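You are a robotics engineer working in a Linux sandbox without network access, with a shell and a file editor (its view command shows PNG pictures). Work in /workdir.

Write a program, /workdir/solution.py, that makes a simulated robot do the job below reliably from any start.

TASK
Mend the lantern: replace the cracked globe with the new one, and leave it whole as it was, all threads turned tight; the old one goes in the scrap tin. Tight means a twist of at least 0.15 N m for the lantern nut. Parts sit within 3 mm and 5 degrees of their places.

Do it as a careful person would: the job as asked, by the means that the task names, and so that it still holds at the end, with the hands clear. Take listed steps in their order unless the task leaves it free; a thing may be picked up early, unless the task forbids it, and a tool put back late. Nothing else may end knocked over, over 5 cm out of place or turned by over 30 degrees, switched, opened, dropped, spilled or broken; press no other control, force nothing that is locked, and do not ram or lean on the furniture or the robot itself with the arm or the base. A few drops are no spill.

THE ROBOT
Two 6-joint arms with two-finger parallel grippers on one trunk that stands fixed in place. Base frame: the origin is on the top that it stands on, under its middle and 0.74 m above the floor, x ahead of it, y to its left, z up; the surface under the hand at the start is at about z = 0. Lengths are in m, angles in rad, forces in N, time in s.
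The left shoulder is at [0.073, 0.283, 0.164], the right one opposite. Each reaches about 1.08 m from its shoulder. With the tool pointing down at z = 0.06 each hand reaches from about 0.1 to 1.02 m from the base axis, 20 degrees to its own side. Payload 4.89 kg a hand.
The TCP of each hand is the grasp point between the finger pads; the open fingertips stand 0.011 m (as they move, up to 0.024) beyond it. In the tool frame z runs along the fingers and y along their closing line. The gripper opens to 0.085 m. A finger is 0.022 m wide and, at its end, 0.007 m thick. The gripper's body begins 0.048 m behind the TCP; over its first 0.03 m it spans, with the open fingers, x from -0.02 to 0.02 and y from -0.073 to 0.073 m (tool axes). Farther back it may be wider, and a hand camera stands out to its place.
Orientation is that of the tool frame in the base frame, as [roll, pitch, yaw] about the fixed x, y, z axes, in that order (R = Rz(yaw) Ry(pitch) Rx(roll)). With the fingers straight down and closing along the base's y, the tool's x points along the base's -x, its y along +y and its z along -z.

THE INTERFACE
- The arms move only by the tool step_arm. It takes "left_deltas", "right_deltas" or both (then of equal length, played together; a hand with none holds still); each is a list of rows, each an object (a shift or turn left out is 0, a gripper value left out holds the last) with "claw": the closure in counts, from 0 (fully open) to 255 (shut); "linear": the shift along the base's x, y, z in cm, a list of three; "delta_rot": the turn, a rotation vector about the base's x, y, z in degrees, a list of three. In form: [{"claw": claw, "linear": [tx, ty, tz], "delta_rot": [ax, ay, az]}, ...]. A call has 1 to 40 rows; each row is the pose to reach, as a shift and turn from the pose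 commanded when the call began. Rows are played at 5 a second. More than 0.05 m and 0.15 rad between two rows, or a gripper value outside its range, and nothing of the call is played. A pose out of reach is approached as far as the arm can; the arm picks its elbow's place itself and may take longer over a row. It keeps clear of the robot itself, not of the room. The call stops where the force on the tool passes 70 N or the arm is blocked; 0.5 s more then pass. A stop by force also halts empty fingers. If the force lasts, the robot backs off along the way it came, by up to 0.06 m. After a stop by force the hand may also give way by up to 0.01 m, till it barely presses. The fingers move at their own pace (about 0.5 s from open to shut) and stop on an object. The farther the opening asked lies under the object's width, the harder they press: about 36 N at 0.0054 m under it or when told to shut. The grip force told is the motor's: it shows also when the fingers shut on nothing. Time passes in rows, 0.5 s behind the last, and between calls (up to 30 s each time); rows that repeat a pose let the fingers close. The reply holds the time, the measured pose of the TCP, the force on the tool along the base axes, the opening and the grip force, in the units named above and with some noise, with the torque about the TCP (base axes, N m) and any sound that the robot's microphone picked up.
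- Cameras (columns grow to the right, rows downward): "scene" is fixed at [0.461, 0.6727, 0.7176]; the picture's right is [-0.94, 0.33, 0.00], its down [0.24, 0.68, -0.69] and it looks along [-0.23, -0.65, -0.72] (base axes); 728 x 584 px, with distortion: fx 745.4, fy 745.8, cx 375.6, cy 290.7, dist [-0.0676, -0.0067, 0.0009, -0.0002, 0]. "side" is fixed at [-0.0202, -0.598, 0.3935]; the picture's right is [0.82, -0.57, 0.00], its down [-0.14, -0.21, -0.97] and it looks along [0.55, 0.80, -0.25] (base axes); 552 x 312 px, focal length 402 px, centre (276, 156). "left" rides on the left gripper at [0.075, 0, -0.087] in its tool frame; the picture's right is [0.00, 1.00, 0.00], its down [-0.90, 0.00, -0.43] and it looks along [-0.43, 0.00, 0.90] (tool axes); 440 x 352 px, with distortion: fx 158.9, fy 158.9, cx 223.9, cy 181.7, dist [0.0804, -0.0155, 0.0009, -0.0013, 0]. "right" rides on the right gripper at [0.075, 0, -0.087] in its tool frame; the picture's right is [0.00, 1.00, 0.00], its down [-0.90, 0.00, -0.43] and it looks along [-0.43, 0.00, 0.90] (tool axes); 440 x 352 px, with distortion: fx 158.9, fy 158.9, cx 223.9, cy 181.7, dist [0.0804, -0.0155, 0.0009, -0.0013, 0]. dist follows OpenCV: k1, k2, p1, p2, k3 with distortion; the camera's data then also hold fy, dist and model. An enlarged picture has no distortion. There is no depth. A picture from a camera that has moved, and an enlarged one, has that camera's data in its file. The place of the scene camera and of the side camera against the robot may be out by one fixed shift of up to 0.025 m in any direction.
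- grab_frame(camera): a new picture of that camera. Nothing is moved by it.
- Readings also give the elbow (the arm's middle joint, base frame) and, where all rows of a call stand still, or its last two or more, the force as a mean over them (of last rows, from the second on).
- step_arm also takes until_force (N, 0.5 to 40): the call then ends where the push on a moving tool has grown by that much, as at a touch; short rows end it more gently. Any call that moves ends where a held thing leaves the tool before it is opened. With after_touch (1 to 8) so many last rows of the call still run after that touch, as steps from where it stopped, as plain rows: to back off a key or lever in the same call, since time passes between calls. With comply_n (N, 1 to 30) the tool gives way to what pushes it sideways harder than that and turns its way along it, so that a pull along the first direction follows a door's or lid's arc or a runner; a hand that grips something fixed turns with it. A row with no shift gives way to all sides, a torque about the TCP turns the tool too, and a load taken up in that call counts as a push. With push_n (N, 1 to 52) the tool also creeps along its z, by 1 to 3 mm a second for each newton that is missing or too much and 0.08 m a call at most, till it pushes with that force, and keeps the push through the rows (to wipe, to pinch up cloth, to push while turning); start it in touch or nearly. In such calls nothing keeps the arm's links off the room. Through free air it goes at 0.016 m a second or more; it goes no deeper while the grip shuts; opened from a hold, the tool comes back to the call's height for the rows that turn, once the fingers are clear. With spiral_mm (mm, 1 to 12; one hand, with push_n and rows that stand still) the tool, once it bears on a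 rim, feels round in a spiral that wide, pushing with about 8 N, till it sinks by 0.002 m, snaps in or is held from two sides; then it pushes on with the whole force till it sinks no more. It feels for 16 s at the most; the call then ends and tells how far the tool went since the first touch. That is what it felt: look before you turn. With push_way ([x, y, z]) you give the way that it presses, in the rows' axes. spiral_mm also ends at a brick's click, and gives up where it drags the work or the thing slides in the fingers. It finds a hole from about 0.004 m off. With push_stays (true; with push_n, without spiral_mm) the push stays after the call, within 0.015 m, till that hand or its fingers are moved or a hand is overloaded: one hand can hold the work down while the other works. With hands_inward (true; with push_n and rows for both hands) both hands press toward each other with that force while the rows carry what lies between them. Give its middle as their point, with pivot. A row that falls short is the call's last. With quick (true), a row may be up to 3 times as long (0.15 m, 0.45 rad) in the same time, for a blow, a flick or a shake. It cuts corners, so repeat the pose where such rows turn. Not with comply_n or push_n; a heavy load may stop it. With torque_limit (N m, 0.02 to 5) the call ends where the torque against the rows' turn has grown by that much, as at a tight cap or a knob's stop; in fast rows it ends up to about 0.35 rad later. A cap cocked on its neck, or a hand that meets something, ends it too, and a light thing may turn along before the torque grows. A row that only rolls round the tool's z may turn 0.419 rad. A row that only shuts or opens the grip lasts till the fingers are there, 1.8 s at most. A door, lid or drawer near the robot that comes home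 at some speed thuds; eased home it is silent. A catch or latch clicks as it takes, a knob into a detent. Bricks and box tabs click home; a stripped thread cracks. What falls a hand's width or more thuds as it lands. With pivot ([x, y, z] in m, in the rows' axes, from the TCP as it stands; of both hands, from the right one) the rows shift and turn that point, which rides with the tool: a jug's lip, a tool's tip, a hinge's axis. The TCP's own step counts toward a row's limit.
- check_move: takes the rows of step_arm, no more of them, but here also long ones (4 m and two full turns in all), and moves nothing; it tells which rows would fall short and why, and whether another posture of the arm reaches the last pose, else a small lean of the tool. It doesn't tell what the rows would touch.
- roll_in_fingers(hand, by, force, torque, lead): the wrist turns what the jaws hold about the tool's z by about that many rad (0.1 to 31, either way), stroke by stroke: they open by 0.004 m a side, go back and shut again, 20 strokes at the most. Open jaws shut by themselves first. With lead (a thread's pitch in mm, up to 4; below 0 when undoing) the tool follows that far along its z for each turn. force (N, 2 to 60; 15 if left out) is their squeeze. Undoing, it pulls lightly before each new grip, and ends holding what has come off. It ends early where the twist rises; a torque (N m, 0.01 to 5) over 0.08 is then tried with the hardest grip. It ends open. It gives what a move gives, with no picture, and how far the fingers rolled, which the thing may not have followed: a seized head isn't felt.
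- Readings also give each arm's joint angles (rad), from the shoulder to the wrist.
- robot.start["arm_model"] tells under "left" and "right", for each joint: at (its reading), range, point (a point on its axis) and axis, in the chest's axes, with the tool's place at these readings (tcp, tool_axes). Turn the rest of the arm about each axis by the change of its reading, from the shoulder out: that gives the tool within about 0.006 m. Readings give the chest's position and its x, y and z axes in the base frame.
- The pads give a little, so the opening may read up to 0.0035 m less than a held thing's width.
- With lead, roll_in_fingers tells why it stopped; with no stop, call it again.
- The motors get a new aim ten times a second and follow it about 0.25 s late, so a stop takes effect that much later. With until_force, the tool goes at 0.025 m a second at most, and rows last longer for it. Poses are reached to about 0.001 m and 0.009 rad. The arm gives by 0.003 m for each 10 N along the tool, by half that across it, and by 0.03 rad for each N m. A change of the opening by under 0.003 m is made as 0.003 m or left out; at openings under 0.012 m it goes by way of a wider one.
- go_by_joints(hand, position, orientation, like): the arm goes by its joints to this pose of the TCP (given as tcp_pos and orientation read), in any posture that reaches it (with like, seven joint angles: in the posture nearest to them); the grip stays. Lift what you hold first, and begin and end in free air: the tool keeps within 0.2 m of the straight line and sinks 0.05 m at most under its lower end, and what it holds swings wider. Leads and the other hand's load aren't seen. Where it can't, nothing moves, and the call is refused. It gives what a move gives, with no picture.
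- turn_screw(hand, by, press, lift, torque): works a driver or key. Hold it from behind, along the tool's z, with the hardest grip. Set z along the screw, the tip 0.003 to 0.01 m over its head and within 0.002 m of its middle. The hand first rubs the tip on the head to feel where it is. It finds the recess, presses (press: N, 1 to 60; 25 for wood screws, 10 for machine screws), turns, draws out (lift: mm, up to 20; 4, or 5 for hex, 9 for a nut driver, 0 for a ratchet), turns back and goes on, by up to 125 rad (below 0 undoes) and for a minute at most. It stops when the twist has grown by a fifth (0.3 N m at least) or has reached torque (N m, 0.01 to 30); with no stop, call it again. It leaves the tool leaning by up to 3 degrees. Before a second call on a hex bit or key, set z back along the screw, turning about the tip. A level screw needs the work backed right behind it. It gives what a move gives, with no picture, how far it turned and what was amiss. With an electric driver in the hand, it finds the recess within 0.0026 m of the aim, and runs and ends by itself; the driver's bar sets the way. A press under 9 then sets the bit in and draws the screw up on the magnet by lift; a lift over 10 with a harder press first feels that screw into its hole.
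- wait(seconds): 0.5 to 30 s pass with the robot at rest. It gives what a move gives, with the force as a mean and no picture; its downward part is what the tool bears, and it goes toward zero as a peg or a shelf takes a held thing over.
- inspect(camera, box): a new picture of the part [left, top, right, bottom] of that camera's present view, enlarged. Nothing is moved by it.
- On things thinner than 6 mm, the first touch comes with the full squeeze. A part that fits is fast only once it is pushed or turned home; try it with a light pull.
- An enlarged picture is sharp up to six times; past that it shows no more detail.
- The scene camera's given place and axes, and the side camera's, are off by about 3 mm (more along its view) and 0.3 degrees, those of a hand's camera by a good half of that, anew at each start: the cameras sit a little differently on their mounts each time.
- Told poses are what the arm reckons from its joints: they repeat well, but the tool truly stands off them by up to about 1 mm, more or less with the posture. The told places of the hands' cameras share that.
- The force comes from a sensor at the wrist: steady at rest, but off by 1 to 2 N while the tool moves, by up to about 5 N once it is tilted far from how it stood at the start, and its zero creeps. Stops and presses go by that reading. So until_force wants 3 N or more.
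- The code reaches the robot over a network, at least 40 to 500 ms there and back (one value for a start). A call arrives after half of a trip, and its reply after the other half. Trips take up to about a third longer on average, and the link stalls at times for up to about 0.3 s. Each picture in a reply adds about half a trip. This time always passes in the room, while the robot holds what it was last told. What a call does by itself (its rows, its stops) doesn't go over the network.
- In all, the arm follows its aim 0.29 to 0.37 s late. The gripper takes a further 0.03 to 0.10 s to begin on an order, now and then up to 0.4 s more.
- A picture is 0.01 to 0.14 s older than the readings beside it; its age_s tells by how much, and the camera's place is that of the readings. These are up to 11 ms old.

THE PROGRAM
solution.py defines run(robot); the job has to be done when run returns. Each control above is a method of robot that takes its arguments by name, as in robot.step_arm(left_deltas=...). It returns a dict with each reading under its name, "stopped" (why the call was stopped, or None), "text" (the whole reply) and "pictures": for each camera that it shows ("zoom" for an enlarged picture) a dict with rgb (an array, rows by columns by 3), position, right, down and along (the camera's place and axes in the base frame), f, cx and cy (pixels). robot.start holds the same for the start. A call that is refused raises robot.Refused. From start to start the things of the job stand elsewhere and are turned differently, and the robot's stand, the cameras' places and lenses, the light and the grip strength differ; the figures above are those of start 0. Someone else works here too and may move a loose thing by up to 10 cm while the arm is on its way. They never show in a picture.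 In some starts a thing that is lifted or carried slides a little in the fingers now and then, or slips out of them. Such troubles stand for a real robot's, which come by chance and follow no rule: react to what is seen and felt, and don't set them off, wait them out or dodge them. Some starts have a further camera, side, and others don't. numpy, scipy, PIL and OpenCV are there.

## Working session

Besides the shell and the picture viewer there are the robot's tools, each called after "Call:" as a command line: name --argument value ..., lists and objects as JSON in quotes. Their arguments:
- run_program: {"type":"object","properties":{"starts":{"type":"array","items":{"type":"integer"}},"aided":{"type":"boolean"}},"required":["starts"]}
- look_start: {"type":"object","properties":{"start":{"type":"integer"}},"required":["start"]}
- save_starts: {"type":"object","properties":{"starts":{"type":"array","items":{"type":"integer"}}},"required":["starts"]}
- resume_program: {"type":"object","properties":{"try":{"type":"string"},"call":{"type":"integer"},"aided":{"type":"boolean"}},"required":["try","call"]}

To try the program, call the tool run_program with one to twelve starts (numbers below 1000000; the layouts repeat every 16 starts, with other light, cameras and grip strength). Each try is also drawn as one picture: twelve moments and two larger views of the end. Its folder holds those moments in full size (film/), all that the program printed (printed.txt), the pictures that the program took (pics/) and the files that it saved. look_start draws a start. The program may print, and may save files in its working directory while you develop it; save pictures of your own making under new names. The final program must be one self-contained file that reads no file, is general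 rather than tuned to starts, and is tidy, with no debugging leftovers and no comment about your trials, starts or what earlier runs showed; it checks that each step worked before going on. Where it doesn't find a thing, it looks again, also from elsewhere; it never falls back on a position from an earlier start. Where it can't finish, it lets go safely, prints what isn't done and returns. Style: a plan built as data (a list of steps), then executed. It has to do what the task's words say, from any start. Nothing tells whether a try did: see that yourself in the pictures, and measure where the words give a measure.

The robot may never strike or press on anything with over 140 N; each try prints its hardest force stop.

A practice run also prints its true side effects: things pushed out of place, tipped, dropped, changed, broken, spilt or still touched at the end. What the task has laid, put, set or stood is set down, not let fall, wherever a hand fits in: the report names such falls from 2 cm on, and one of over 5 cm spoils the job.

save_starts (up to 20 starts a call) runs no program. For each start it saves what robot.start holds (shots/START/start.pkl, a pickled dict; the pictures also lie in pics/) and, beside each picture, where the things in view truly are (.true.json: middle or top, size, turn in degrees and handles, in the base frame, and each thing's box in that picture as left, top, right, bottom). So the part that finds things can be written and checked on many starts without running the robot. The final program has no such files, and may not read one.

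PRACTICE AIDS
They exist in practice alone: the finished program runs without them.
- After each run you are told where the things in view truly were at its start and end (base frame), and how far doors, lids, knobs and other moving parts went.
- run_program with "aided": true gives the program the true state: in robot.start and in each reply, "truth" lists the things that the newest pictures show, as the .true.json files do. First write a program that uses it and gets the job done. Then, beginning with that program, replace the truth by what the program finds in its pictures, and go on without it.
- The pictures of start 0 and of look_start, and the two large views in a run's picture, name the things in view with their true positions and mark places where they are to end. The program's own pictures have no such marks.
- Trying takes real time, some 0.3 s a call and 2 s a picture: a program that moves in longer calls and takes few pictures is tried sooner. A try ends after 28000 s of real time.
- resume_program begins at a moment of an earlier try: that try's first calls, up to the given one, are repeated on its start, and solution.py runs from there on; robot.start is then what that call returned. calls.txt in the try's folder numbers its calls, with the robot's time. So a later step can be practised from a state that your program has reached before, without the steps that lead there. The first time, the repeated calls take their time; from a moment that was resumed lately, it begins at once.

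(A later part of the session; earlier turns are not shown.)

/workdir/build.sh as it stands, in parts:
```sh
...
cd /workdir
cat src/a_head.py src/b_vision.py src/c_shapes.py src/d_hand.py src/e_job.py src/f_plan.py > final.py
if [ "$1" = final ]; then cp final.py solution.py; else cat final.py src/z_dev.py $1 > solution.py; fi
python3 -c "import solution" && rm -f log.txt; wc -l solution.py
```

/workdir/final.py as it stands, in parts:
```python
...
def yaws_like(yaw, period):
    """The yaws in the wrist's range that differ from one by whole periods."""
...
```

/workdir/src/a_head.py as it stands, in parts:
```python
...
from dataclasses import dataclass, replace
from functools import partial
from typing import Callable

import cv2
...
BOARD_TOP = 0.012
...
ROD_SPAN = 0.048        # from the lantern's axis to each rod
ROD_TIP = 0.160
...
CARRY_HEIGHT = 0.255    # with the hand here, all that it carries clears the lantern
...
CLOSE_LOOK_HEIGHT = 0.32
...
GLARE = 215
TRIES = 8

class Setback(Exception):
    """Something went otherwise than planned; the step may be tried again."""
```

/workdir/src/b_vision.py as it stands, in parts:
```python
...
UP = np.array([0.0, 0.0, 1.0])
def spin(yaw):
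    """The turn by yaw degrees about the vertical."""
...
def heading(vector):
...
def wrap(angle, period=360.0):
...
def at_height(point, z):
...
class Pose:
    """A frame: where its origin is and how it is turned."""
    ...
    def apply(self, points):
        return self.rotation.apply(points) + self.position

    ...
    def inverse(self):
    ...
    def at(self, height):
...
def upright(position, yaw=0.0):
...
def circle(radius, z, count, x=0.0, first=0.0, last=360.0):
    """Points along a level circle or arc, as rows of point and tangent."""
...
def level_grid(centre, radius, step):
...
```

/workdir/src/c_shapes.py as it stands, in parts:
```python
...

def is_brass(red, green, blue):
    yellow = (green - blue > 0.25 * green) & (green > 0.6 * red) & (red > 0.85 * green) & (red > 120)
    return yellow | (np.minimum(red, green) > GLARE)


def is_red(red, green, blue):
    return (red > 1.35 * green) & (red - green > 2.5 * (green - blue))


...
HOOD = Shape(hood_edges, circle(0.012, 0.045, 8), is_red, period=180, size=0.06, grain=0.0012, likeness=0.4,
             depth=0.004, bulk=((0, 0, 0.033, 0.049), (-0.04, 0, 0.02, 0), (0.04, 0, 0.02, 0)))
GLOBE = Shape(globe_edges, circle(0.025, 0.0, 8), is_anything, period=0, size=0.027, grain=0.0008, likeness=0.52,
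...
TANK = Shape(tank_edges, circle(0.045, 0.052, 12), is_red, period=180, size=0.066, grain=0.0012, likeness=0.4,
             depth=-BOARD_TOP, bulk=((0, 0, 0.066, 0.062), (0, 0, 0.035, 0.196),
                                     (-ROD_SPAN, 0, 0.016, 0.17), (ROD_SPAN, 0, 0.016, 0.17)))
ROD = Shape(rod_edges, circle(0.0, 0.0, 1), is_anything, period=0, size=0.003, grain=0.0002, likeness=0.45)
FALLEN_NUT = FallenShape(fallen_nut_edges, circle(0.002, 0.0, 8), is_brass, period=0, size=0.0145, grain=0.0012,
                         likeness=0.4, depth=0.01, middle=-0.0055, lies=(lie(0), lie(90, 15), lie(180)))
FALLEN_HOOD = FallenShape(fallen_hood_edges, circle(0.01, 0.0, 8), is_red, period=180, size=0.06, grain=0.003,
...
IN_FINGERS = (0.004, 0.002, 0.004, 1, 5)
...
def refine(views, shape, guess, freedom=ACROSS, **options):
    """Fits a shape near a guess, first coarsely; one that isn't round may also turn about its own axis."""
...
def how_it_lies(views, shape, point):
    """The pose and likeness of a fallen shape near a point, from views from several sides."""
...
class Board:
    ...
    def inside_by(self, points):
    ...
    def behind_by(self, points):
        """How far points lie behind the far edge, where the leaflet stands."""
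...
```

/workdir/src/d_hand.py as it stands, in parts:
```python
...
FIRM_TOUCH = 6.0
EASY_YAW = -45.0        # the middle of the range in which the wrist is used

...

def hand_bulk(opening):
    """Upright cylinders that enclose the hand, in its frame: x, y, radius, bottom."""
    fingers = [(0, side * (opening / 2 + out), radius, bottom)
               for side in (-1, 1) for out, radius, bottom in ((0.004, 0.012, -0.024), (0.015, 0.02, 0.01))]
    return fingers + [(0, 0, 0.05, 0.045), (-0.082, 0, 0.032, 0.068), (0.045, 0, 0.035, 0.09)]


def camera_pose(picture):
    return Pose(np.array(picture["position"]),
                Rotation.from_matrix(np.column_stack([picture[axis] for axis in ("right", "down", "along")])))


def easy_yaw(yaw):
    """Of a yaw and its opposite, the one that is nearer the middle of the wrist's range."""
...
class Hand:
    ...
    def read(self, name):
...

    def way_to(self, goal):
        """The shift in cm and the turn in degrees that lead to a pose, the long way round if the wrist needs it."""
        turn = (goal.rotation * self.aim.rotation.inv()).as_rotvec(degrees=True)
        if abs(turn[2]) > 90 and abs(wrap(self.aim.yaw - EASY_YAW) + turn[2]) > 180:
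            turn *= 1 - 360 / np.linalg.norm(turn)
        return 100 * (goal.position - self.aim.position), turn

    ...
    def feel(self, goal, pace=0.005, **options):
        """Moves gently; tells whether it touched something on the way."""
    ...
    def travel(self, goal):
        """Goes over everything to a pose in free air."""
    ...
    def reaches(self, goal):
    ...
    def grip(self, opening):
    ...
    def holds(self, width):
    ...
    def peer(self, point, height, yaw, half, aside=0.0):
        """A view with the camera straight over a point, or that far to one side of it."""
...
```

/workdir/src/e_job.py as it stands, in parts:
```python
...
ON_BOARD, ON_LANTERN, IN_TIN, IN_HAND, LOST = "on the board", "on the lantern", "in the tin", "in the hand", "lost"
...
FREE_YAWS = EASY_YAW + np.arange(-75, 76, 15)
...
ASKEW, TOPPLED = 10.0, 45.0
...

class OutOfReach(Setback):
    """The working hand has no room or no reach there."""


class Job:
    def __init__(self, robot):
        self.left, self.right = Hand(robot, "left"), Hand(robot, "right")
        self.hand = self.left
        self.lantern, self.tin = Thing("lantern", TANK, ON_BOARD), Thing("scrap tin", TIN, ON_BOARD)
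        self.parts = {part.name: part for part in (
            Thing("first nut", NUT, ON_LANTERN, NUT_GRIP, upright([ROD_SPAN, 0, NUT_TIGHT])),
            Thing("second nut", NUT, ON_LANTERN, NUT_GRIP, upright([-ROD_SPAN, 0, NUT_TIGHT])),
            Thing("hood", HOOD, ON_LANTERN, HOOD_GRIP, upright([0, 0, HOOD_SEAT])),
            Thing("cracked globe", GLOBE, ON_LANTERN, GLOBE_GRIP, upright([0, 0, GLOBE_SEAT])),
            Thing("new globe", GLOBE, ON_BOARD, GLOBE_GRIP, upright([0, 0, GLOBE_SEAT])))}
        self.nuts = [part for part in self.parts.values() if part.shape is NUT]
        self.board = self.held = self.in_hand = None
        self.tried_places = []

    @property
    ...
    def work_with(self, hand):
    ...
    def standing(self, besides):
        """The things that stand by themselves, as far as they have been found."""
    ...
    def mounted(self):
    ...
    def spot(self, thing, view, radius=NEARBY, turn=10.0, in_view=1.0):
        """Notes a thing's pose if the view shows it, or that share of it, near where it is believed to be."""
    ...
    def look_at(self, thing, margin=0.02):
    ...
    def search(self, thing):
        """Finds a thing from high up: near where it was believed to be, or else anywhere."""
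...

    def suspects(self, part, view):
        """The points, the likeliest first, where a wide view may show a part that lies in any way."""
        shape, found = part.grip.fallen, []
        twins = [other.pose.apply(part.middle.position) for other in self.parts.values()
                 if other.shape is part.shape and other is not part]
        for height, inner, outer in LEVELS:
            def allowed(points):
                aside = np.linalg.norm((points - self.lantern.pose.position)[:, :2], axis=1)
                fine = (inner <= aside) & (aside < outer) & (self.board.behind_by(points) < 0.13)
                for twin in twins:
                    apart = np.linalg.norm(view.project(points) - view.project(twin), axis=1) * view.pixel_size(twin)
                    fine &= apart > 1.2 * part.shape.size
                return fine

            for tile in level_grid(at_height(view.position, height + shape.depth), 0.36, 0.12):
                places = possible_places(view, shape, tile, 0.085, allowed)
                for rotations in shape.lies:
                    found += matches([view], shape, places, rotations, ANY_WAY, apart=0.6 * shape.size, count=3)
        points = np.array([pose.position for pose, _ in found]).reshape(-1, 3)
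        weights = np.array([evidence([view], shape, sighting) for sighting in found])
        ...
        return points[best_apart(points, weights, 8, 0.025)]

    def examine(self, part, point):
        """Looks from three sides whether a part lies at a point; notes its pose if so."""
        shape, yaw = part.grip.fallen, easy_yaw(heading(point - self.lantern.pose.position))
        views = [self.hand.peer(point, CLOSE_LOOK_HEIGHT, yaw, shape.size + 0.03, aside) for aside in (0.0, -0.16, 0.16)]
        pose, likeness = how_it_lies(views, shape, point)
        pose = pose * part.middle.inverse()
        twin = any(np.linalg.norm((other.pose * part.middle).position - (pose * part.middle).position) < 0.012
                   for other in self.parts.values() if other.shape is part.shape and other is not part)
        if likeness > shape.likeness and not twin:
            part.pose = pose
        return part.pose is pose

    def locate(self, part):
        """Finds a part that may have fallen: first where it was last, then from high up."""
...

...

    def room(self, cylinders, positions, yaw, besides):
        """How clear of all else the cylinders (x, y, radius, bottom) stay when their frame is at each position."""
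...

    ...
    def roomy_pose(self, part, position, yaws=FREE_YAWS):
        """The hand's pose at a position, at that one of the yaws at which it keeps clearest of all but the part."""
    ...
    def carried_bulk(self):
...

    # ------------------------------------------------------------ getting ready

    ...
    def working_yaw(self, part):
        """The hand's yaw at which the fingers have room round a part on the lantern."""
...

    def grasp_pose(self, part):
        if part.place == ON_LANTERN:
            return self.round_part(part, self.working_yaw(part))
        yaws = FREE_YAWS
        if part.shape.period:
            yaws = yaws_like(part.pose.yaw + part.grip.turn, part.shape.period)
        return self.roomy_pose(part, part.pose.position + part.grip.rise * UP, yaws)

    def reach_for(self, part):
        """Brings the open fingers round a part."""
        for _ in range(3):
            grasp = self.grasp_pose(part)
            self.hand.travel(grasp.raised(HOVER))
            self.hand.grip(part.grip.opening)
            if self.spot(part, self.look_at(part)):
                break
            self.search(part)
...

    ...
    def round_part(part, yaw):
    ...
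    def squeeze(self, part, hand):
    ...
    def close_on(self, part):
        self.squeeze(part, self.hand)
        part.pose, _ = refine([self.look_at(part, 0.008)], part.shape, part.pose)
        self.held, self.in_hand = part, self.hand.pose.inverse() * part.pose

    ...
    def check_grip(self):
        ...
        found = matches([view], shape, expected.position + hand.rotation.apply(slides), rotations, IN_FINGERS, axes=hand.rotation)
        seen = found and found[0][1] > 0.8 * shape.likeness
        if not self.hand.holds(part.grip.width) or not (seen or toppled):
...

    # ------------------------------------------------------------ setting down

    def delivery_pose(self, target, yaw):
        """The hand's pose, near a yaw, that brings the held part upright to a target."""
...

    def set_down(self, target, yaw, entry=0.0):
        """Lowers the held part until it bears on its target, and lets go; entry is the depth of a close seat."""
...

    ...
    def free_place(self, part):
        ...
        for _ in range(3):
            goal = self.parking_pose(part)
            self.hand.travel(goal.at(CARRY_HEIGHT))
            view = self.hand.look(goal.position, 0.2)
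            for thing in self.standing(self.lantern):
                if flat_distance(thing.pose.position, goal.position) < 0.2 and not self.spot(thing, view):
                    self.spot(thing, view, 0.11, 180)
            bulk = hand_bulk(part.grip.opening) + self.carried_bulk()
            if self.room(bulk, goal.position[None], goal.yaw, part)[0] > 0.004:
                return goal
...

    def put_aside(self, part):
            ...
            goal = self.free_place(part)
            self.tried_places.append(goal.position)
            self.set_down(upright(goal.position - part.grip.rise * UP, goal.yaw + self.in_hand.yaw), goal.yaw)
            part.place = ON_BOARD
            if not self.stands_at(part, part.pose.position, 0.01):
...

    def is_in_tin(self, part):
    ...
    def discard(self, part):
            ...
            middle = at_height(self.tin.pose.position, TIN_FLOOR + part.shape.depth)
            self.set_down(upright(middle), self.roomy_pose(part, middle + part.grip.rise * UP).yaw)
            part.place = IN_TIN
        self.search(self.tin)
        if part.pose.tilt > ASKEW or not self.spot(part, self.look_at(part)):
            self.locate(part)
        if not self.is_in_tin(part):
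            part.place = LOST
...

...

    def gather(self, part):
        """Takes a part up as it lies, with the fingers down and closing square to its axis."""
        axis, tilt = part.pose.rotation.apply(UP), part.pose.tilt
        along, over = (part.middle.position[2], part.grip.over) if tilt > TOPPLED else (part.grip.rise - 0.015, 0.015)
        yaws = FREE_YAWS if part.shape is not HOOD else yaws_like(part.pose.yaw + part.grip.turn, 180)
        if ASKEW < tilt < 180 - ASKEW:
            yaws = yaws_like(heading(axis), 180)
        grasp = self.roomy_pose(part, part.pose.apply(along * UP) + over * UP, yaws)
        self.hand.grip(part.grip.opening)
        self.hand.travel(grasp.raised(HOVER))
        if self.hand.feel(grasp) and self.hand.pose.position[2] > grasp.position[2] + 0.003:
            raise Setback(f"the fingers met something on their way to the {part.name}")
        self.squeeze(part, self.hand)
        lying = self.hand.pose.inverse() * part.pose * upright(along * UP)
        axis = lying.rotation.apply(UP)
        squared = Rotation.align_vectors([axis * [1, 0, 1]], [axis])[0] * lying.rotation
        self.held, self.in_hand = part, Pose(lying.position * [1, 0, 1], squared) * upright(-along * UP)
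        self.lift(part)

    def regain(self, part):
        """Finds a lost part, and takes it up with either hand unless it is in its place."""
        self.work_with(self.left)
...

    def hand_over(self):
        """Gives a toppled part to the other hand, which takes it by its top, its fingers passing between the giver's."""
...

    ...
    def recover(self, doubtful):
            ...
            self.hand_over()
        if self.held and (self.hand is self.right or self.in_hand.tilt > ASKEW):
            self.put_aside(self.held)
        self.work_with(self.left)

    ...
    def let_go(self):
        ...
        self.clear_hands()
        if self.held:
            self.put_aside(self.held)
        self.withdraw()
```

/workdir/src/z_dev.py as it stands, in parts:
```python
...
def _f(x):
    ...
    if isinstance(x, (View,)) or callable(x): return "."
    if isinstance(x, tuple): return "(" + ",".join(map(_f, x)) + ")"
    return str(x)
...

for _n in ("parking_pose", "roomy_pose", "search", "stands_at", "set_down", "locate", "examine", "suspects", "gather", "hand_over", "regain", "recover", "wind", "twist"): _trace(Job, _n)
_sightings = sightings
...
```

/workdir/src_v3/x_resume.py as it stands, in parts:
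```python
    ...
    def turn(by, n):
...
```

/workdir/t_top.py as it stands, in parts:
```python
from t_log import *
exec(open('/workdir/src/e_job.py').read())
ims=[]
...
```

```bash
cd /workdir && rm -rf src_v4 && cp -r src src_v4 && python3 - <<'E'
def sub(path, old, new, n=1):
    s=open(path).read(); assert s.count(old)>=1, (path, old); open(path,'w').write(s.replace(old,new))
def between(path, a, b, new):
    s=open(path).read(); i=s.index(a); j=s.index(b,i); open(path,'w').write(s[:i]+new+s[j:])
A,B,C,D,E_=['src/'+f for f in ('a_head.py','b_vision.py','c_shapes.py','d_hand.py','e_job.py')]
sub(A,"from functools import partial\n","from functools import partial\nfrom itertools import product\n")
sub(A,"TRIES = 8","TRIES = 12")
sub(B,"return self.rotation.apply(points) + self.position","return np.asarray(points) @ self.rotation.as_matrix().T + self.position")
between(C,"def is_brass(","def is_red(",'''def is_yellow(red, green, blue):
    return (blue < 0.75 * green) & (green > 0.6 * red) & (red > 0.85 * green) & (red > 120)


def is_brass(red, green, blue):
    return is_yellow(red, green, blue) | (np.minimum(red, green) > GLARE)


''')
sub(C,"bulk=((0, 0, 0.033, 0.049), (-0.04, 0, 0.02, 0), (0.04, 0, 0.02, 0)))","bulk=((0, 0, 0.02, 0.049), (0, 0, 0.033, 0), (-0.04, 0, 0.02, 0), (0.04, 0, 0.02, 0)))")
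sub(C,'''bulk=((0, 0, 0.066, 0.062), (0, 0, 0.035, 0.196),
                                     (-ROD_SPAN, 0, 0.016, 0.17), (ROD_SPAN, 0, 0.016, 0.17)))''','''bulk=((0, 0, 0.066, 0.062), *((x, 0, 0.006, ROD_TIP) for x in (-ROD_SPAN, ROD_SPAN))))''')
sub(C,"circle(0.002, 0.0, 8), is_brass, period=0, size=0.0145, grain=0.0012,\n                         likeness=0.4,","circle(0.005, 0.0, 8), is_yellow, period=0, size=0.0145, grain=0.0012,\n                         likeness=0.42,")
between(D,"def hand_bulk(","def camera_pose(",'''def hand_bulk(opening, pose):
    """Upright cylinders (x, y, bottom, radius) that enclose the hand at a pose."""
    fingers = [(0, side * (opening / 2 + out), bottom, radius)
               for side in (-1, 1) for out, bottom, radius in ((0.004, -0.024, 0.012), (0.015, 0.01, 0.02))]
    body = [(0, -0.03, 0.045, 0.025), (0, 0.03, 0.045, 0.025), *((0, 0, z, 0.05) for z in (0.07, 0.12, 0.17, 0.22))]
    cylinders = np.array(fingers + body + [(-0.082, 0, 0.068, 0.032), (-0.06, 0, 0.11, 0.032), (0.045, 0, 0.09, 0.035)])
    dips = np.sin(np.radians(pose.tilt)) * cylinders[:, 3:] * UP
    return np.hstack([pose.apply(cylinders[:, :3]) - dips, cylinders[:, 3:]])


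def ways_to_take(axis):
    """The hand's rotations, from above or aslant, in which the fingers close square to an axis."""
    for lean, towards, side in product((1, 15, 30), range(0, 360, 20), (-1, 1)):
        approach = Rotation.from_euler("yz", [lean, towards], degrees=True).apply(UP)
        closing = side * np.cross(approach, axis)
        closing /= np.linalg.norm(closing)
        yield Rotation.from_matrix(np.column_stack([np.cross(closing, approach), closing, approach]))


''')
sub(D,"EASY_YAW = -45.0        # the middle of the range in which the wrist is used","EASY_YAW = -45.0        # the middle of the left wrist's range; the right one mirrors it")
sub(D,'''        if abs(turn[2]) > 90 and abs(wrap(self.aim.yaw - EASY_YAW) + turn[2]) > 180:''','''        if abs(turn[2]) > 90 and abs(self.wound(self.aim) + turn[2]) > 180:''')
sub(D,'''    def way_to(self, goal):''','''    def wound(self, pose):
        """How far the wrist is from the middle of its range at a pose."""
        return wrap(pose.yaw - self.outward * EASY_YAW)

    def way_to(self, goal):''')
between(E_,"    def examine(","    def locate(",'''    def examine(self, part, point):
        """Looks from three sides whether a part lies at a point; notes its pose if so."""
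        shape, yaw = part.grip.fallen, easy_yaw(heading(point - self.lantern.pose.position))
        views = [self.hand.peer(point, CLOSE_LOOK_HEIGHT, yaw, shape.size + 0.03, aside) for aside in (0.0, -0.16, 0.16)]
        middle, likeness = how_it_lies(views, shape, point)
        tinted = np.mean([view.tinted(shape.patch[:, :3], shape.tint, middle.position[None]) for view in views])
        apart = all(np.linalg.norm(twin - middle.position) > 0.012 for twin in self.twins(part))
        found = likeness > shape.likeness and tinted > 0.45 and apart and middle.position[2] > 0
        if found:
            part.pose = middle * part.middle.inverse()
        return found

''')
sub(E_,'''        twins = [other.pose.apply(part.middle.position) for other in self.parts.values()
                 if other.shape is part.shape and other is not part]
''','')
sub(E_,"for twin in twins:","for twin in self.twins(part):")
sub(E_,'''    def suspects(self''','''    def twins(self, part):
        """The middles of the other parts that look the same."""
        return [(other.pose * other.middle).position for other in self.parts.values()
                if other.shape is part.shape and other is not part]

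    def suspects(self''')
between(E_,"    def room(","    # ------------------------------------------------------------ getting ready",'''    def room(self, cylinders, besides, shifts=np.zeros((1, 3))):
        """For each shift, how clear each of the cylinders (x, y, bottom, radius) stays of the leaflet and all else."""
        feet, radii = shifts[:, None] + cylinders[:, :3], cylinders[:, 3]
        least = 0.025 + 0.4 * feet[..., 2] - radii - self.board.behind_by(feet)
        for other in self.standing(besides) + [part for part in self.mounted() if part is not besides]:
            for x, y, radius, top in other.shape.bulk:
                away = feet - other.pose.apply([x, y, top])
                least = np.minimum(least, np.maximum(np.linalg.norm(away[..., :2], axis=2) - radii - radius, away[..., 2]))
        return least

    def first_reachable(self, choices):
        """Of (merit, pose), the best pose that the hand reaches."""
        for _, pose in sorted(choices, key=lambda choice: -choice[0])[:60]:
            if self.hand.reaches(pose):
                return pose
        raise OutOfReach("the hand finds no room")

    def roomiest(self, part, poses, drawback=lambda pose: 0.0):
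        """Of the hand's poses, one in which it keeps clear of all but the part, and neither leans nor turns far."""
        choices = []
        for pose in poses:
            crowding = np.linalg.norm(np.maximum(0.015 - self.room(hand_bulk(part.grip.opening, pose), part), 0))
            strain = 2e-4 * pose.tilt + 2e-5 * abs(self.hand.wound(pose))
            choices.append((-crowding - strain - drawback(pose), pose))
        least = max(merit for merit, _ in choices) - 0.012
        return self.first_reachable([choice for choice in choices if choice[0] > least])

    def loaded_bulk(self, pose):
        """The cylinders that enclose the held part, and those of the part and the hand, with the hand at a pose."""
        shape = self.held.shape
        load = np.array([[*(pose * self.in_hand).apply([x, y, -shape.depth]), radius] for x, y, radius, _ in shape.bulk])
        return load, np.vstack([load, hand_bulk(self.held.grip.opening, pose)])

    def parking_pose(self, part):
        """The hand's pose for setting a part down on a free place of the board, clear of the arms' feet."""
        spots = level_grid(at_height(self.board.pose.position, BOARD_TOP + part.shape.depth), 0.34, 0.02)
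        for place in self.tried_places:
            spots = spots[np.linalg.norm((spots - place)[:, :2], axis=1) > 0.04]
        to_lantern, *to_arms = (np.linalg.norm((spots - point)[:, :2], axis=1)
                                for point in (self.lantern.pose.position, self.left.base, self.right.base))
        handiness = -0.03 * to_lantern + 0.3 * np.minimum(np.min(to_arms, axis=0), 0.35)
        choices = []
        for yaw in FREE_YAWS[::2]:
            pose = self.holding_upright(np.zeros(3), yaw)
            load, bulk = self.loaded_bulk(pose)
            margin = (self.board.inside_by(spots[:, None] + load[:, :3]) - load[:, 3]).min(1)
            room = self.room(bulk, part, spots).min(1)
            merit = np.minimum(room, 0.035) + 0.5 * np.minimum(margin, 0.03) + handiness - 2e-5 * abs(yaw - self.hand.pose.yaw)
            fit = (room > 0.008) & (margin > 0.006)
            choices += [(value, Pose(spot + pose.position, pose.rotation)) for value, spot in zip(merit[fit], spots[fit])]
        return self.first_reachable(choices)

''')
sub(E_,"        return self.roomy_pose(part, part.pose.position + part.grip.rise * UP, yaws)","        return self.roomiest(part, [self.round_part(part, yaw) for yaw in yaws])")
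between(E_,"        seen = found and found[0][1]","    # ------------------------------------------------------------ setting down",'''        slid, likeness = max(found + [refine([view], shape, expected, IN_FINGERS, axes=hand.rotation)], key=lambda fit: fit[1])
        seen = likeness > 0.8 * shape.likeness
        if not self.hand.holds(part.grip.width) or not (seen or toppled):
            raise Setback(f"the {part.name} doesn't lie in the fingers as it should")
        if seen:
            steady, _ = refine([view], shape, expected)
            unmoved = (np.linalg.norm(steady.position - expected.position) < 0.001
                       and np.linalg.norm(slid.position - steady.position) < 0.0025 and (steady.inverse() * slid).tilt < 2.5)
            self.in_hand = hand.inverse() * (steady if unmoved else slid) * origin.inverse()

''')
between(E_,"    def delivery_pose(","    def set_down(",'''    def holding_upright(self, position, yaw):
        """The hand's pose, at about that yaw, in which the held part is upright at a position."""
        rotation = spin(yaw) * Rotation.align_vectors([UP], [self.in_hand.rotation.apply(UP)])[0]
        return Pose(position - rotation.apply(self.in_hand.position), rotation)

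    def delivery_pose(self, target, yaw):
        """The hand's pose, near a yaw, that brings the held part to a target."""
        if self.held.shape is HOOD:
            yaw += wrap(target.yaw - (self.holding_upright(target.position, yaw) * self.in_hand).yaw, 180)
        return self.holding_upright(target.position, yaw)

''')
sub(E_,'''            bulk = hand_bulk(part.grip.opening) + self.carried_bulk()
            if self.room(bulk, goal.position[None], goal.yaw, part)[0] > 0.004:''','''            if self.room(self.loaded_bulk(goal)[1], part).min() > 0.004:''')
sub(E_,'''            self.tried_places.append(goal.position)
            self.set_down(upright(goal.position - part.grip.rise * UP, goal.yaw + self.in_hand.yaw), goal.yaw)
''','''            self.tried_places.append((goal * self.in_hand).position)
            self.set_down(goal * self.in_hand, goal.yaw)
''')
sub(E_,'''            self.set_down(upright(middle), self.roomy_pose(part, middle + part.grip.rise * UP).yaw)
            part.place = IN_TIN
        self.search(self.tin)
        if part.pose.tilt > ASKEW or not self.spot(part, self.look_at(part)):
            self.locate(part)
''','''            self.set_down(upright(middle), self.roomiest(part, [self.holding_upright(middle, yaw) for yaw in FREE_YAWS]).yaw)
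            part.place = IN_TIN
        self.search(self.tin)
        self.locate(part)
''')
between(E_,"    def gather(","        self.squeeze(part, self.hand)\n        lying",'''    def gather(self, part):
        """Takes a part up as it lies, the fingers closing square to its axis, and otherwise than in vain before."""
        axis, tilt = part.pose.rotation.apply(UP), part.pose.tilt
        along, over = (part.middle.position[2], part.grip.over) if tilt > TOPPLED else (part.grip.rise - 0.015, 0.015)
        point = part.pose.apply(along * UP)

        def drawback(pose):
            lengthwise = abs((pose.inverse() * part.pose).rotation.apply([1, 0, 0])[1]) if part.shape is HOOD else 0
            again = sum(np.linalg.norm(miss.position) < 0.02 and miss.rotation.magnitude() < 0.4
                        for miss in (pose.inverse() * tried for tried in self.tried_grasps))
            return 0.005 * (lengthwise + again)

        poses = [Pose(point, way) * upright(over * UP) for way in ways_to_take(axis if ASKEW < tilt < 180 - ASKEW else UP)]
        grasp = self.roomiest(part, [pose for pose in poses if abs(self.hand.wound(pose)) < 140], drawback)
        self.tried_grasps.append(grasp)
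        before = grasp * upright(0.035 * UP)
        self.hand.grip(part.grip.opening)
        self.hand.travel(before.at(max(CARRY_HEIGHT, before.position[2])))
        if self.hand.feel(before) or self.hand.feel(grasp) and self.hand.pose.position[2] > grasp.position[2] + 0.003:
            raise Setback(f"the fingers met something on their way to the {part.name}")
''')
between(E_,"    def regain(","    def hand_over(",'''    def stands_freely(self, part):
        """Whether a part stands upright on the board, with room for the hand."""
        foot = part.pose.apply(-part.shape.depth * UP)
        bulk = hand_bulk(part.grip.opening, self.round_part(part, easy_yaw(part.pose.yaw + part.grip.turn)))
        return (part.pose.tilt < 5 and abs(foot[2] - BOARD_TOP) < 0.003 and self.board.inside_by(foot) > part.shape.size
                and self.room(bulk, part).min() > 0.008)

    def regain(self, part):
        """Finds a lost part, and takes it up with either hand unless it may stay as it is."""
        self.work_with(self.left)
        self.locate(part)
        off = (self.lantern.pose * part.seat).inverse() * part.pose
        if off.tilt < 5 and abs(off.position[2]) < 0.003 and np.hypot(*off.position[:2]) < 0.01:
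            part.place, part.pose = ON_LANTERN, upright(part.pose.position, part.pose.yaw)
        elif part is self.parts["cracked globe"] and self.is_in_tin(part):
            part.place = IN_TIN
        elif self.stands_freely(part):
            part.place, part.pose = ON_BOARD, upright(part.pose.position, part.pose.yaw).at(BOARD_TOP + part.shape.depth)
        else:
            try:
                self.gather(part)
            except OutOfReach:
                self.work_with(self.right)
                self.gather(part)

''')
sub(E_,'''        if self.held and (self.hand is self.right or self.in_hand.tilt > ASKEW):
''','''        if self.held:
''')
sub(E_,"        self.tried_places = []\n","        self.tried_places, self.tried_grasps = [], []\n")
s=open('src/z_dev.py').read().replace('"roomy_pose"','"roomiest"').replace("    if isinstance(x, tuple):","    if isinstance(x, list): return '[..]'\n    if isinstance(x, np.ndarray) and x.ndim > 1: return str(x.round(3).tolist())\n    if isinstance(x, tuple):")
open('src/z_dev.py','w').write(s)
E
grep -n "carried_bulk\|roomy_pose\|hand_bulk\|self.room(" src/*.py; sed -n '/def check_grip/,/def holding/p' src/e_job.py; ./build.sh x_slip.py
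```

```text
src/d_hand.py:16:def hand_bulk(opening, pose):
src/e_job.py:215:            crowding = np.linalg.norm(np.maximum(0.015 - self.room(hand_bulk(part.grip.opening, pose), part), 0))
src/e_job.py:225:        return load, np.vstack([load, hand_bulk(self.held.grip.opening, pose)])
src/e_job.py:240:            room = self.room(bulk, part, spots).min(1)
src/e_job.py:454:            if self.room(self.loaded_bulk(goal)[1], part).min() > 0.004:
src/e_job.py:635:        bulk = hand_bulk(part.grip.opening, self.round_part(part, easy_yaw(part.pose.yaw + part.grip.turn)))
src/e_job.py:637:                and self.room(bulk, part).min() > 0.008)
    def check_grip(self):
        """Measures how the held part lies in the fingers. It can slide along the pads and swing between them."""
        part, toppled = self.held, self.in_hand.tilt > TOPPLED
        shape, origin = (part.grip.fallen, part.middle) if toppled else (part.shape, upright([0, 0, 0]))
        view = self.hand.look((self.hand.pose * self.in_hand * origin).position, shape.size + 0.015)
        hand, expected = self.hand.pose, self.hand.pose * self.in_hand * origin
        slides = level_grid(np.zeros(3), 0.016, shape.grain)[:, [0, 2, 1]]
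        swings = [Rotation.from_rotvec(hand.rotation.apply([0, pitch, 0]), degrees=True) for pitch in range(-24, 25, 3)]
        rotations = [swing * expected.rotation * about for swing in swings for about in spread(shape, 15 if shape is NUT else 4)]
        found = matches([view], shape, expected.position + hand.rotation.apply(slides), rotations, IN_FINGERS, axes=hand.rotation)
        slid, likeness = max(found + [refine([view], shape, expected, IN_FINGERS, axes=hand.rotation)], key=lambda fit: fit[1])
        seen = likeness > 0.8 * shape.likeness
        if not self.hand.holds(part.grip.width) or not (seen or toppled):
            raise Setback(f"the {part.name} doesn't lie in the fingers as it should")
        if seen:
            steady, _ = refine([view], shape, expected)
            unmoved = (np.linalg.norm(steady.position - expected.position) < 0.001
                       and np.linalg.norm(slid.position - steady.position) < 0.0025 and (steady.inverse() * slid).tilt < 2.5)
            self.in_hand = hand.inverse() * (steady if unmoved else slid) * origin.inverse()

    # ------------------------------------------------------------ setting down

    def holding_upright(self, position, yaw):
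1596 solution.py
```

```bash
cd /workdir && cat > ed.py <<'E'
def sub(path, old, new):
    s=open(path).read(); assert s.count(old)>=1, (path, old); open(path,'w').write(s.replace(old,new))
def between(path, a, b, new):
    s=open(path).read(); i=s.index(a); j=s.index(b,i); open(path,'w').write(s[:i]+new+s[j:])
A,B,C,D,J,F=['/workdir/src/'+f for f in ('a_head.py','b_vision.py','c_shapes.py','d_hand.py','e_job.py','f_plan.py')]
E
python3 - <<'E'
from ed import *
between(J,"class OutOfReach(","class Job:","")
between(J,"    def first_reachable(","    def loaded_bulk(",'''    def first_reachable(self, choices):
        """Of (merit, pose), the best pose that the hand reaches, or None."""
        ranked = [pose for _, pose in sorted(choices, key=lambda choice: -choice[0])]
        return next(filter(self.hand.reaches, ranked[:60]), None)

    def roomiest(self, part, poses, least=-np.inf, drawback=lambda pose: 0.0):
        """Of the hand's poses, one in which it keeps clear of all but the part and neither leans nor turns far, or None."""
        choices = []
        for pose in poses:
            room = self.room(hand_bulk(part.grip.opening, pose), part)
            strain = 2e-4 * pose.tilt + 2e-5 * abs(self.hand.wound(pose))
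            if room.min() > least:
                choices.append((-np.linalg.norm(np.maximum(0.015 - room, 0)) - strain - drawback(pose), pose))
        best = max((merit for merit, _ in choices), default=0)
        return self.first_reachable([choice for choice in choices if choice[0] > best - 0.015])

''')
sub(J,'''        """The hand's pose for setting a part down on a free place of the board, clear of the arms' feet."""''','''        """The hand's pose for setting a part down on a free place of the board, clear of the arms' feet, or None."""''')
between(J,"    def grasp_pose(","    def reach_for(",'''    def grasp_pose(self, part):
        """The hand's pose for taking an upright part from above, or None if it has no room or no reach there."""
        if part.place == ON_LANTERN:
            return self.round_part(part, self.working_yaw(part))
        yaws = yaws_like(part.pose.yaw + part.grip.turn, part.shape.period) if part.shape.period else FREE_YAWS
        return self.roomiest(part, [self.round_part(part, yaw) for yaw in yaws], least=0.002)

''')
sub(J,'''            grasp = self.grasp_pose(part)
''','''            grasp = self.grasp_pose(part)
            if not grasp:
                part.place = LOST
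                raise Setback(f"the {part.name} can't be taken from straight above")
''')
sub(J,'''            goal = self.parking_pose(part)
''','''            goal = self.parking_pose(part)
            if not goal:
                break
''')
sub(J,'''            self.set_down(upright(middle), self.roomiest(part, [self.holding_upright(middle, yaw) for yaw in FREE_YAWS]).yaw)
''','''            goal = self.roomiest(part, [self.holding_upright(middle, yaw) for yaw in FREE_YAWS])
            if not goal:
                raise Setback("the tin is out of reach")
            self.set_down(upright(middle), goal.yaw)
''')
sub(J,'''        grasp = self.roomiest(part, [pose for pose in poses if abs(self.hand.wound(pose)) < 140], drawback)
''','''        for hand in (self.left, self.right):
            self.work_with(hand)
            grasp = self.roomiest(part, [pose for pose in poses if abs(hand.wound(pose)) < 140], drawback=drawback)
            if grasp:
                break
        else:
            raise Setback(f"the {part.name} is out of reach")
''')
between(J,"    def stands_freely(","    def regain(",'''    def stands_freely(self, part):
        """Whether a part stands upright on the board, with room for the hand."""
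        foot = part.pose.apply(-part.shape.depth * UP)
        on_board = abs(foot[2] - BOARD_TOP) < 0.003 and self.board.inside_by(foot) > part.shape.size
        return part.pose.tilt < 5 and on_board and self.grasp_pose(part) is not None

''')
between(J,'''            try:
                self.gather(part)''',"    def hand_over(",'''            self.gather(part)

''')
sub(J,'''"""Finds a lost part, and takes it up with either hand unless it may stay as it is."""''','''"""Finds a lost part, and takes it up unless it may stay as it is."""''')
sub(J,'''"""Takes a part up as it lies, the fingers closing square to its axis, and otherwise than in vain before."""''','''"""Takes a part up as it lies, with either hand, the fingers closing square to its axis."""''')
E
sed -i 's/^_SEED = .*/_SEED = 1/' x_slip.py; ./build.sh x_slip.py; python3 -m pyflakes final.py 2>/dev/null | head
```

```text
1599 solution.py
```

Call:
run_program --starts '[1,2,7,9,10,12]' --aided true

```text
start 1: the program ran to its end; ended at 625 s after 322 calls; force stops 0; side effects: lantern nut1 is still touched; picture: runs/022_start1/film.png
truly, at the start (base frame, m): lantern tank middle [0.373, -0.008, 0.086], turned -110.0 degrees; globe middle [0.404, 0.181, 0.057], turned -8.0 degrees; lantern hood middle [0.373, -0.008, 0.17], turned -110.0 degrees; lantern nut middle [0.389, 0.037, 0.155], turned -110.0 degrees; lantern nut middle [0.357, -0.054, 0.155], turned -110.0 degrees; cracked globe middle [0.373, -0.008, 0.097], turned -110.0 degrees; scrap tin top [0.358, -0.173, 0.016], turned -93.0 degrees; scrap tin middle [0.358, -0.173, 0.025], turned -93.0 degrees; lantern leaflet middle [0.655, -0.049, 0.133], turned -87.0 degrees; right fifth garden window middle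 [0.88, 0.418, 0.229], turned to 0.0 degrees (shut 0.0, open 70.0); left sixth garden window middle [0.88, -0.168, 0.229], turned to 0.0 degrees (shut 0.0, open 70.0); lantern work board middle [0.35, 0.038, 0.006], turned -93.0 degrees
truly, at the end (base frame, m): lantern tank middle [0.373, -0.008, 0.086], turned -109.0 degrees; globe middle [0.403, 0.18, 0.057], turned -11.0 degrees; lantern hood middle [0.308, -0.032, 0.154], turned -31.0 degrees; lantern nut middle [0.409, 0.258, 0.232], turned -172.0 degrees; lantern nut middle [0.307, 0.118, 0.02], turned 35.0 degrees; cracked globe middle [0.373, -0.009, 0.097], turned -109.0 degrees; scrap tin top [0.358, -0.173, 0.016], turned -93.0 degrees; lantern work board middle [0.35, 0.038, 0.006], turned -93.0 degrees; right fifth garden window middle [0.88, 0.418, 0.229], turned to 0.0 degrees (shut 0.0, open 70.0); lantern leaflet middle [0.655, -0.049, 0.133], turned -87.0 degrees
truly, parts that move: right fifth garden window turns from 0 (shut) to 70 (open) degrees: 0 at the start, 0 to 0 on the way, 0 at the end; left sixth garden window turns from 0 (shut) to 70 (open) degrees: 0 at the start, 0 to 0 on the way, 0 at the end
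ew the second nut: (test) the thing left the tool.
[191] Trying to unscrew the second nut: the second nut doesn't lie in the fingers as it should.
[197] Trying to unscrew the second nut: the second nut doesn't lie in the fingers as it should.
[203] Trying to unscrew the second nut: the second nut doesn't lie in the fingers as it should.
[209] Trying to unscrew the second nut: the second nut doesn't lie in the fingers as it should.
[215] Trying to unscrew the second nut: the second nut doesn't lie in the fingers as it should.
[221] Trying to unscrew the second nut: the second nut doesn't lie in the fingers as it should.
[227] Trying to unscrew the second nut: the second nut doesn't lie in the fingers as it should.
[233] Trying to unscrew the second nut: the second nut doesn't lie in the fingers as it should.
[239] Trying to unscrew the second nut: the second nut doesn't lie in the fingers as it should.
[245] Trying to unscrew the second nut: the second nut doesn't lie in the fingers as it should.
[251] Trying to unscrew the second nut: the second nut doesn't lie in the fingers as it should.
[256] Trying to let go: the second nut doesn't lie in the fingers as it should.
[262] Trying to let go: the second nut doesn't lie in the fingers as it should.
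[268] Trying to let go: the second nut doesn't lie in the fingers as it should.
[274] Trying to let go: the second nut doesn't lie in the fingers as it should.
[280] Trying to let go: the second nut doesn't lie in the fingers as it should.
[286] Trying to let go: the second nut doesn't lie in the fingers as it should.
[292] Trying to let go: the second nut doesn't lie in the fingers as it should.
[298] Trying to let go: the second nut doesn't lie in the fingers as it should.
[304] Trying to let go: the second nut doesn't lie in the fingers as it should.
[310] Trying to let go: the second nut doesn't lie in the fingers as it should.
[316] Trying to let go: the second nut doesn't lie in the fingers as it should.
[322] Trying to let go: the second nut doesn't lie in the fingers as it should.
[322] Not done: unscrew the second nut; put the second nut aside; put the hood aside; put the cracked globe in the tin; seat the new globe; put the hood back; set the first nut on its rod; screw the first nut down; set the second nut on its rod; screw the second nut down; tighten the first nut; tighten the second nut; see that the cracked globe is still in the tin; take the hand away.
sim time 624.5 calls 322 pictures 106 cpu 54

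start 2: the program ran to its end; ended at 994 s after 493 calls; force stops 0; side effects: none; picture: runs/022_start2/film.png
truly, at the start (base frame, m): lantern tank middle [0.341, 0.049, 0.086], turned -119.0 degrees; globe middle [0.391, 0.187, 0.057], turned 105.0 degrees; lantern hood middle [0.341, 0.049, 0.17], turned -119.0 degrees; lantern nut middle [0.364, 0.091, 0.155], turned -119.0 degrees; lantern nut middle [0.317, 0.007, 0.155], turned -119.0 degrees; cracked globe middle [0.341, 0.049, 0.097], turned -119.0 degrees; scrap tin top [0.321, -0.147, 0.016], turned -92.0 degrees; left sixth garden window middle [0.83, -0.118, 0.229], turned to 0.0 degrees (shut 0.0, open 70.0); lantern leaflet middle [0.599, 0.096, 0.133], turned -91.0 degrees; scrap tin middle [0.321, -0.147, 0.025], turned -92.0 degrees; right fifth garden window middle [0.83, 0.468, 0.229], turned to 0.0 degrees (shut 0.0, open 70.0)
truly, at the end (base frame, m): lantern tank middle [0.339, 0.047, 0.086], turned -119.0 degrees; globe middle [0.34, 0.047, 0.097], turned 31.0 degrees; lantern hood middle [0.34, 0.047, 0.169], turned -119.0 degrees; lantern nut middle [0.363, 0.089, 0.155], turned -70.0 degrees; lantern nut middle [0.316, 0.005, 0.155], turned -67.0 degrees; cracked globe middle [0.321, -0.147, 0.061], turned -45.0 degrees; scrap tin top [0.321, -0.147, 0.016], turned -92.0 degrees; scrap tin middle [0.321, -0.147, 0.025], turned -92.0 degrees; right sixth garden window middle [0.83, -0.632, 0.229], turned to 0.0 degrees (shut 0.0, open 70.0); left sixth garden window middle [0.83, -0.118, 0.229], turned to 0.0 degrees (shut 0.0, open 70.0)
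truly, parts that move: left sixth garden window turns from 0 (shut) to 70 (open) degrees: 0 at the start, 0 to 0 on the way, 0 at the end; right fifth garden window turns from 0 (shut) to 70 (open) degrees: 0 at the start, 0 to 0 on the way, 0 at the end; right sixth garden window turns from 0 (shut) to 70 (open) degrees: 0 at the start, 0 to 0 on the way, 0 at the end
DROP second nut from 0.044
[126] Trying to unscrew the second nut: (test) the thing left the tool.
DROP new globe from 0.055
[264] Trying to seat the new globe: (test) the thing left the tool.
[462] The first nut took a twist of 0.24 N m.
[482] The second nut took a twist of 0.24 N m.
[493] The lantern is mended.
sim time 994.3 calls 493 pictures 158 cpu 51

start 7: the program ran to its end; ended at 1111 s after 525 calls; force stops 0; side effects: none; picture: runs/022_start7/film.png
truly, at the start (base frame, m): lantern tank middle [0.286, 0.122, 0.086], turned -106.0 degrees; globe middle [0.326, 0.256, 0.057], turned 73.0 degrees; lantern hood middle [0.286, 0.122, 0.17], turned -106.0 degrees; lantern nut middle [0.299, 0.168, 0.155], turned -106.0 degrees; lantern nut middle [0.272, 0.076, 0.155], turned -106.0 degrees; cracked globe middle [0.286, 0.122, 0.097], turned -106.0 degrees; scrap tin top [0.316, -0.108, 0.016], turned -92.0 degrees; left sixth garden window middle [0.83, -0.069, 0.229], turned to 0.0 degrees (shut 0.0, open 70.0); lantern leaflet middle [0.569, 0.179, 0.133], turned -92.0 degrees; scrap tin middle [0.316, -0.108, 0.025], turned -92.0 degrees; lantern work board middle [0.304, 0.103, 0.006], turned -92.0 degrees
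truly, at the end (base frame, m): lantern tank middle [0.286, 0.122, 0.086], turned -107.0 degrees; globe middle [0.286, 0.122, 0.097], turned 12.0 degrees; lantern hood middle [0.287, 0.122, 0.169], turned -106.0 degrees; lantern nut middle [0.3, 0.168, 0.155], turned 40.0 degrees; lantern nut middle [0.272, 0.076, 0.155], turned 66.0 degrees; cracked globe middle [0.315, -0.109, 0.061], turned -45.0 degrees; scrap tin top [0.316, -0.108, 0.016], turned -92.0 degrees; right sixth garden window middle [0.83, -0.582, 0.229], turned to 0.0 degrees (shut 0.0, open 70.0); left sixth garden window middle [0.83, -0.069, 0.229], turned to 0.0 degrees (shut 0.0, open 70.0); scrap tin middle [0.316, -0.108, 0.025], turned -92.0 degrees
truly, parts that move: left sixth garden window turns from 0 (shut) to 70 (open) degrees: 0 at the start, 0 to 0 on the way, 0 at the end; right sixth garden window turns from 0 (shut) to 70 (open) degrees: 0 at the start, 0 to 0 on the way, 0 at the end; right fifth garden window turns from 0 (shut) to 70 (open) degrees: 0 at the start, 0 to 0 on the way, 0 at the end
DROP second nut from 0.093
[131] Trying to unscrew the second nut: (test) the thing left the tool.
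DROP hood from 0.050
[202] Trying to put the hood aside: (test) the thing left the tool.
[333] Trying to set the first nut on its rod: the first nut isn't between the fingers.
[490] The first nut took a twist of 0.32 N m.
[514] The second nut took a twist of 0.25 N m.
[525] The lantern is mended.
sim time 1110.6 calls 525 pictures 163 cpu 59

start 9: the program ran to its end; ended at 1030 s after 507 calls; force stops 0; side effects: none; picture: runs/022_start9/film.png
truly, at the start (base frame, m): lantern tank middle [0.28, 0.09, 0.086], turned -75.0 degrees; globe middle [0.418, 0.149, 0.057], turned -121.0 degrees; lantern hood middle [0.28, 0.09, 0.17], turned -75.0 degrees; lantern nut middle [0.268, 0.137, 0.155], turned -75.0 degrees; lantern nut middle [0.293, 0.044, 0.155], turned -75.0 degrees; cracked globe middle [0.28, 0.09, 0.097], turned -75.0 degrees; scrap tin top [0.335, -0.121, 0.016], turned -89.0 degrees; lantern leaflet middle [0.595, 0.074, 0.133], turned -82.0 degrees; left sixth garden window middle [0.83, -0.119, 0.229], turned to 0.0 degrees (shut 0.0, open 70.0); right fifth garden window middle [0.83, 0.468, 0.229], turned to 0.0 degrees (shut 0.0, open 70.0); scrap tin middle [0.335, -0.121, 0.025], turned -89.0 degrees; lantern work board middle [0.31, 0.089, 0.006], turned -89.0 degrees
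truly, at the end (base frame, m): lantern tank middle [0.28, 0.09, 0.086], turned -75.0 degrees; globe middle [0.28, 0.089, 0.097], turned -151.0 degrees; lantern hood middle [0.281, 0.09, 0.169], turned -75.0 degrees; lantern nut middle [0.268, 0.137, 0.155], turned 43.0 degrees; lantern nut middle [0.292, 0.044, 0.155], turned -68.0 degrees; cracked globe middle [0.335, -0.12, 0.061], turned -45.0 degrees; scrap tin top [0.335, -0.121, 0.016], turned -89.0 degrees; left sixth garden window middle [0.83, -0.119, 0.229], turned to 0.0 degrees (shut 0.0, open 70.0); lantern leaflet middle [0.595, 0.074, 0.133], turned -82.0 degrees; scrap tin middle [0.335, -0.121, 0.025], turned -89.0 degrees; right sixth garden window middle [0.83, -0.632, 0.229], turned to 0.0 degrees (shut 0.0, open 70.0)
truly, parts that move: left sixth garden window turns from 0 (shut) to 70 (open) degrees: 0 at the start, 0 to 0 on the way, 0 at the end; right fifth garden window turns from 0 (shut) to 70 (open) degrees: 0 at the start, 0 to 0 on the way, 0 at the end; right sixth garden window turns from 0 (shut) to 70 (open) degrees: 0 at the start, 0 to 0 on the way, 0 at the end
DROP hood from 0.031
[236] Trying to put the hood back: (test) the thing left the tool.
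DROP first nut from 0.039
[290] Trying to set the first nut on its rod: (test) the thing left the tool.
[464] The first nut took a twist of 0.26 N m.
[497] The second nut took a twist of 0.26 N m.
[507] The lantern is mended.
sim time 1029.6 calls 507 pictures 152 cpu 54

start 10: the program ran to its end; ended at 1329 s after 516 calls; force stops 0; side effects: none; picture: runs/022_start10/film.png
truly, at the start (base frame, m): lantern tank middle [0.309, 0.091, 0.086], turned -120.0 degrees; globe middle [0.441, 0.058, 0.057], turned -94.0 degrees; lantern hood middle [0.309, 0.091, 0.17], turned -120.0 degrees; lantern nut middle [0.333, 0.133, 0.155], turned -120.0 degrees; lantern nut middle [0.285, 0.049, 0.155], turned -120.0 degrees; cracked globe middle [0.309, 0.091, 0.097], turned -120.0 degrees; scrap tin top [0.375, -0.112, 0.016], turned -90.0 degrees; lantern leaflet middle [0.625, 0.015, 0.133], turned -90.0 degrees; right fifth garden window middle [0.88, 0.518, 0.229], turned to 0.0 degrees (shut 0.0, open 70.0); left sixth garden window middle [0.88, -0.068, 0.229], turned to 0.0 degrees (shut 0.0, open 70.0); scrap tin middle [0.375, -0.112, 0.025], turned -90.0 degrees; lantern work board middle [0.356, 0.098, 0.006], turned -90.0 degrees
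truly, at the end (base frame, m): lantern tank middle [0.308, 0.091, 0.086], turned -120.0 degrees; globe middle [0.309, 0.092, 0.097], turned -168.0 degrees; lantern hood middle [0.308, 0.091, 0.169], turned -121.0 degrees; lantern nut middle [0.333, 0.133, 0.155], turned -167.0 degrees; lantern nut middle [0.284, 0.05, 0.155], turned 155.0 degrees; cracked globe middle [0.373, -0.111, 0.061], turned -45.0 degrees; scrap tin top [0.375, -0.112, 0.016], turned -90.0 degrees; lantern leaflet middle [0.625, 0.015, 0.133], turned -90.0 degrees; left sixth garden window middle [0.88, -0.068, 0.229], turned to 0.0 degrees (shut 0.0, open 70.0); scrap tin middle [0.375, -0.112, 0.025], turned -90.0 degrees; right sixth garden window middle [0.88, -0.582, 0.229], turned to 0.0 degrees (shut 0.0, open 70.0)
truly, parts that move: right fifth garden window turns from 0 (shut) to 70 (open) degrees: 0 at the start, 0 to 0 on the way, 0 at the end; left sixth garden window turns from 0 (shut) to 70 (open) degrees: 0 at the start, 0 to 0 on the way, 0 at the end; right sixth garden window turns from 0 (shut) to 70 (open) degrees: 0 at the start, 0 to 0 on the way, 0 at the end
DROP new globe from 0.028
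[209] Trying to seat the new globe: (test) the thing left the tool.
DROP first nut from 0.078
[291] Trying to set the first nut on its rod: (test) the thing left the tool.
[483] The first nut took a twist of 0.25 N m.
[506] The second nut took a twist of 0.24 N m.
[516] The lantern is mended.
sim time 1328.3 calls 516 pictures 165 cpu 56

start 12: the program ran to its end; ended at 1559 s after 663 calls; force stops 0; side effects: none; picture: runs/022_start12/film.png
truly, at the start (base frame, m): lantern tank middle [0.325, 0.197, 0.086], turned -66.0 degrees; globe middle [0.369, 0.339, 0.057], turned 63.0 degrees; lantern hood middle [0.325, 0.197, 0.17], turned -66.0 degrees; lantern nut middle [0.306, 0.241, 0.155], turned -66.0 degrees; lantern nut middle [0.345, 0.153, 0.155], turned -66.0 degrees; cracked globe middle [0.325, 0.197, 0.097], turned -66.0 degrees; scrap tin top [0.374, -0.031, 0.016], turned -92.0 degrees; right fifth garden window middle [0.88, 0.568, 0.229], turned to 0.0 degrees (shut 0.0, open 70.0)
truly, at the end (base frame, m): lantern tank middle [0.326, 0.196, 0.086], turned -66.0 degrees; globe middle [0.327, 0.196, 0.097], turned 41.0 degrees; lantern hood middle [0.327, 0.196, 0.169], turned -66.0 degrees; lantern nut middle [0.307, 0.24, 0.155], turned 77.0 degrees; lantern nut middle [0.346, 0.152, 0.155], turned 112.0 degrees; cracked globe middle [0.374, -0.032, 0.061], turned -45.0 degrees; scrap tin top [0.374, -0.031, 0.016], turned -92.0 degrees; left sixth garden window middle [0.88, -0.018, 0.229], turned to 0.0 degrees (shut 0.0, open 70.0); lantern leaflet middle [0.647, 0.181, 0.133], turned -94.0 degrees; scrap tin middle [0.374, -0.031, 0.025], turned -92.0 degrees; right sixth garden window middle [0.88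, -0.532, 0.229], turned to 0.0 degrees (shut 0.0, open 70.0)
truly, parts that move: right fifth garden window turns from 0 (shut) to 70 (open) degrees: 0 at the start, 0 to 0 on the way, 0 at the end; right sixth garden window turns from 0 (shut) to 70 (open) degrees: 0 at the start, 0 to 0 on the way, 0 at the end; left sixth garden window turns from 0 (shut) to 70 (open) degrees: 0 at the start, 0 to 0 on the way, 0 at the end
DROP first nut from 0.054
[73] Trying to unscrew the first nut: (test) the thing left the tool.
[101] Trying to unscrew the first nut: the fingers met something on their way to the first nut.
[117] Trying to unscrew the first nut: the fingers met something on their way to the first nut.
[133] Trying to unscrew the first nut: the fingers met something on their way to the first nut.
[149] Trying to unscrew the first nut: the fingers met something on their way to the first nut.
[165] Trying to unscrew the first nut: the fingers met something on their way to the first nut.
[181] Trying to unscrew the first nut: the fingers met something on their way to the first nut.
[197] Trying to unscrew the first nut: the fingers met something on their way to the first nut.
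[213] Trying to unscrew the first nut: the fingers met something on their way to the first nut.
DROP hood from 0.099
[336] Trying to put the hood aside: (test) the thing left the tool.
[636] The first nut took a twist of 0.24 N m.
[653] The second nut took a twist of 0.36 N m.
[663] The lantern is mended.
sim time 1558.9 calls 663 pictures 191 cpu 130
```

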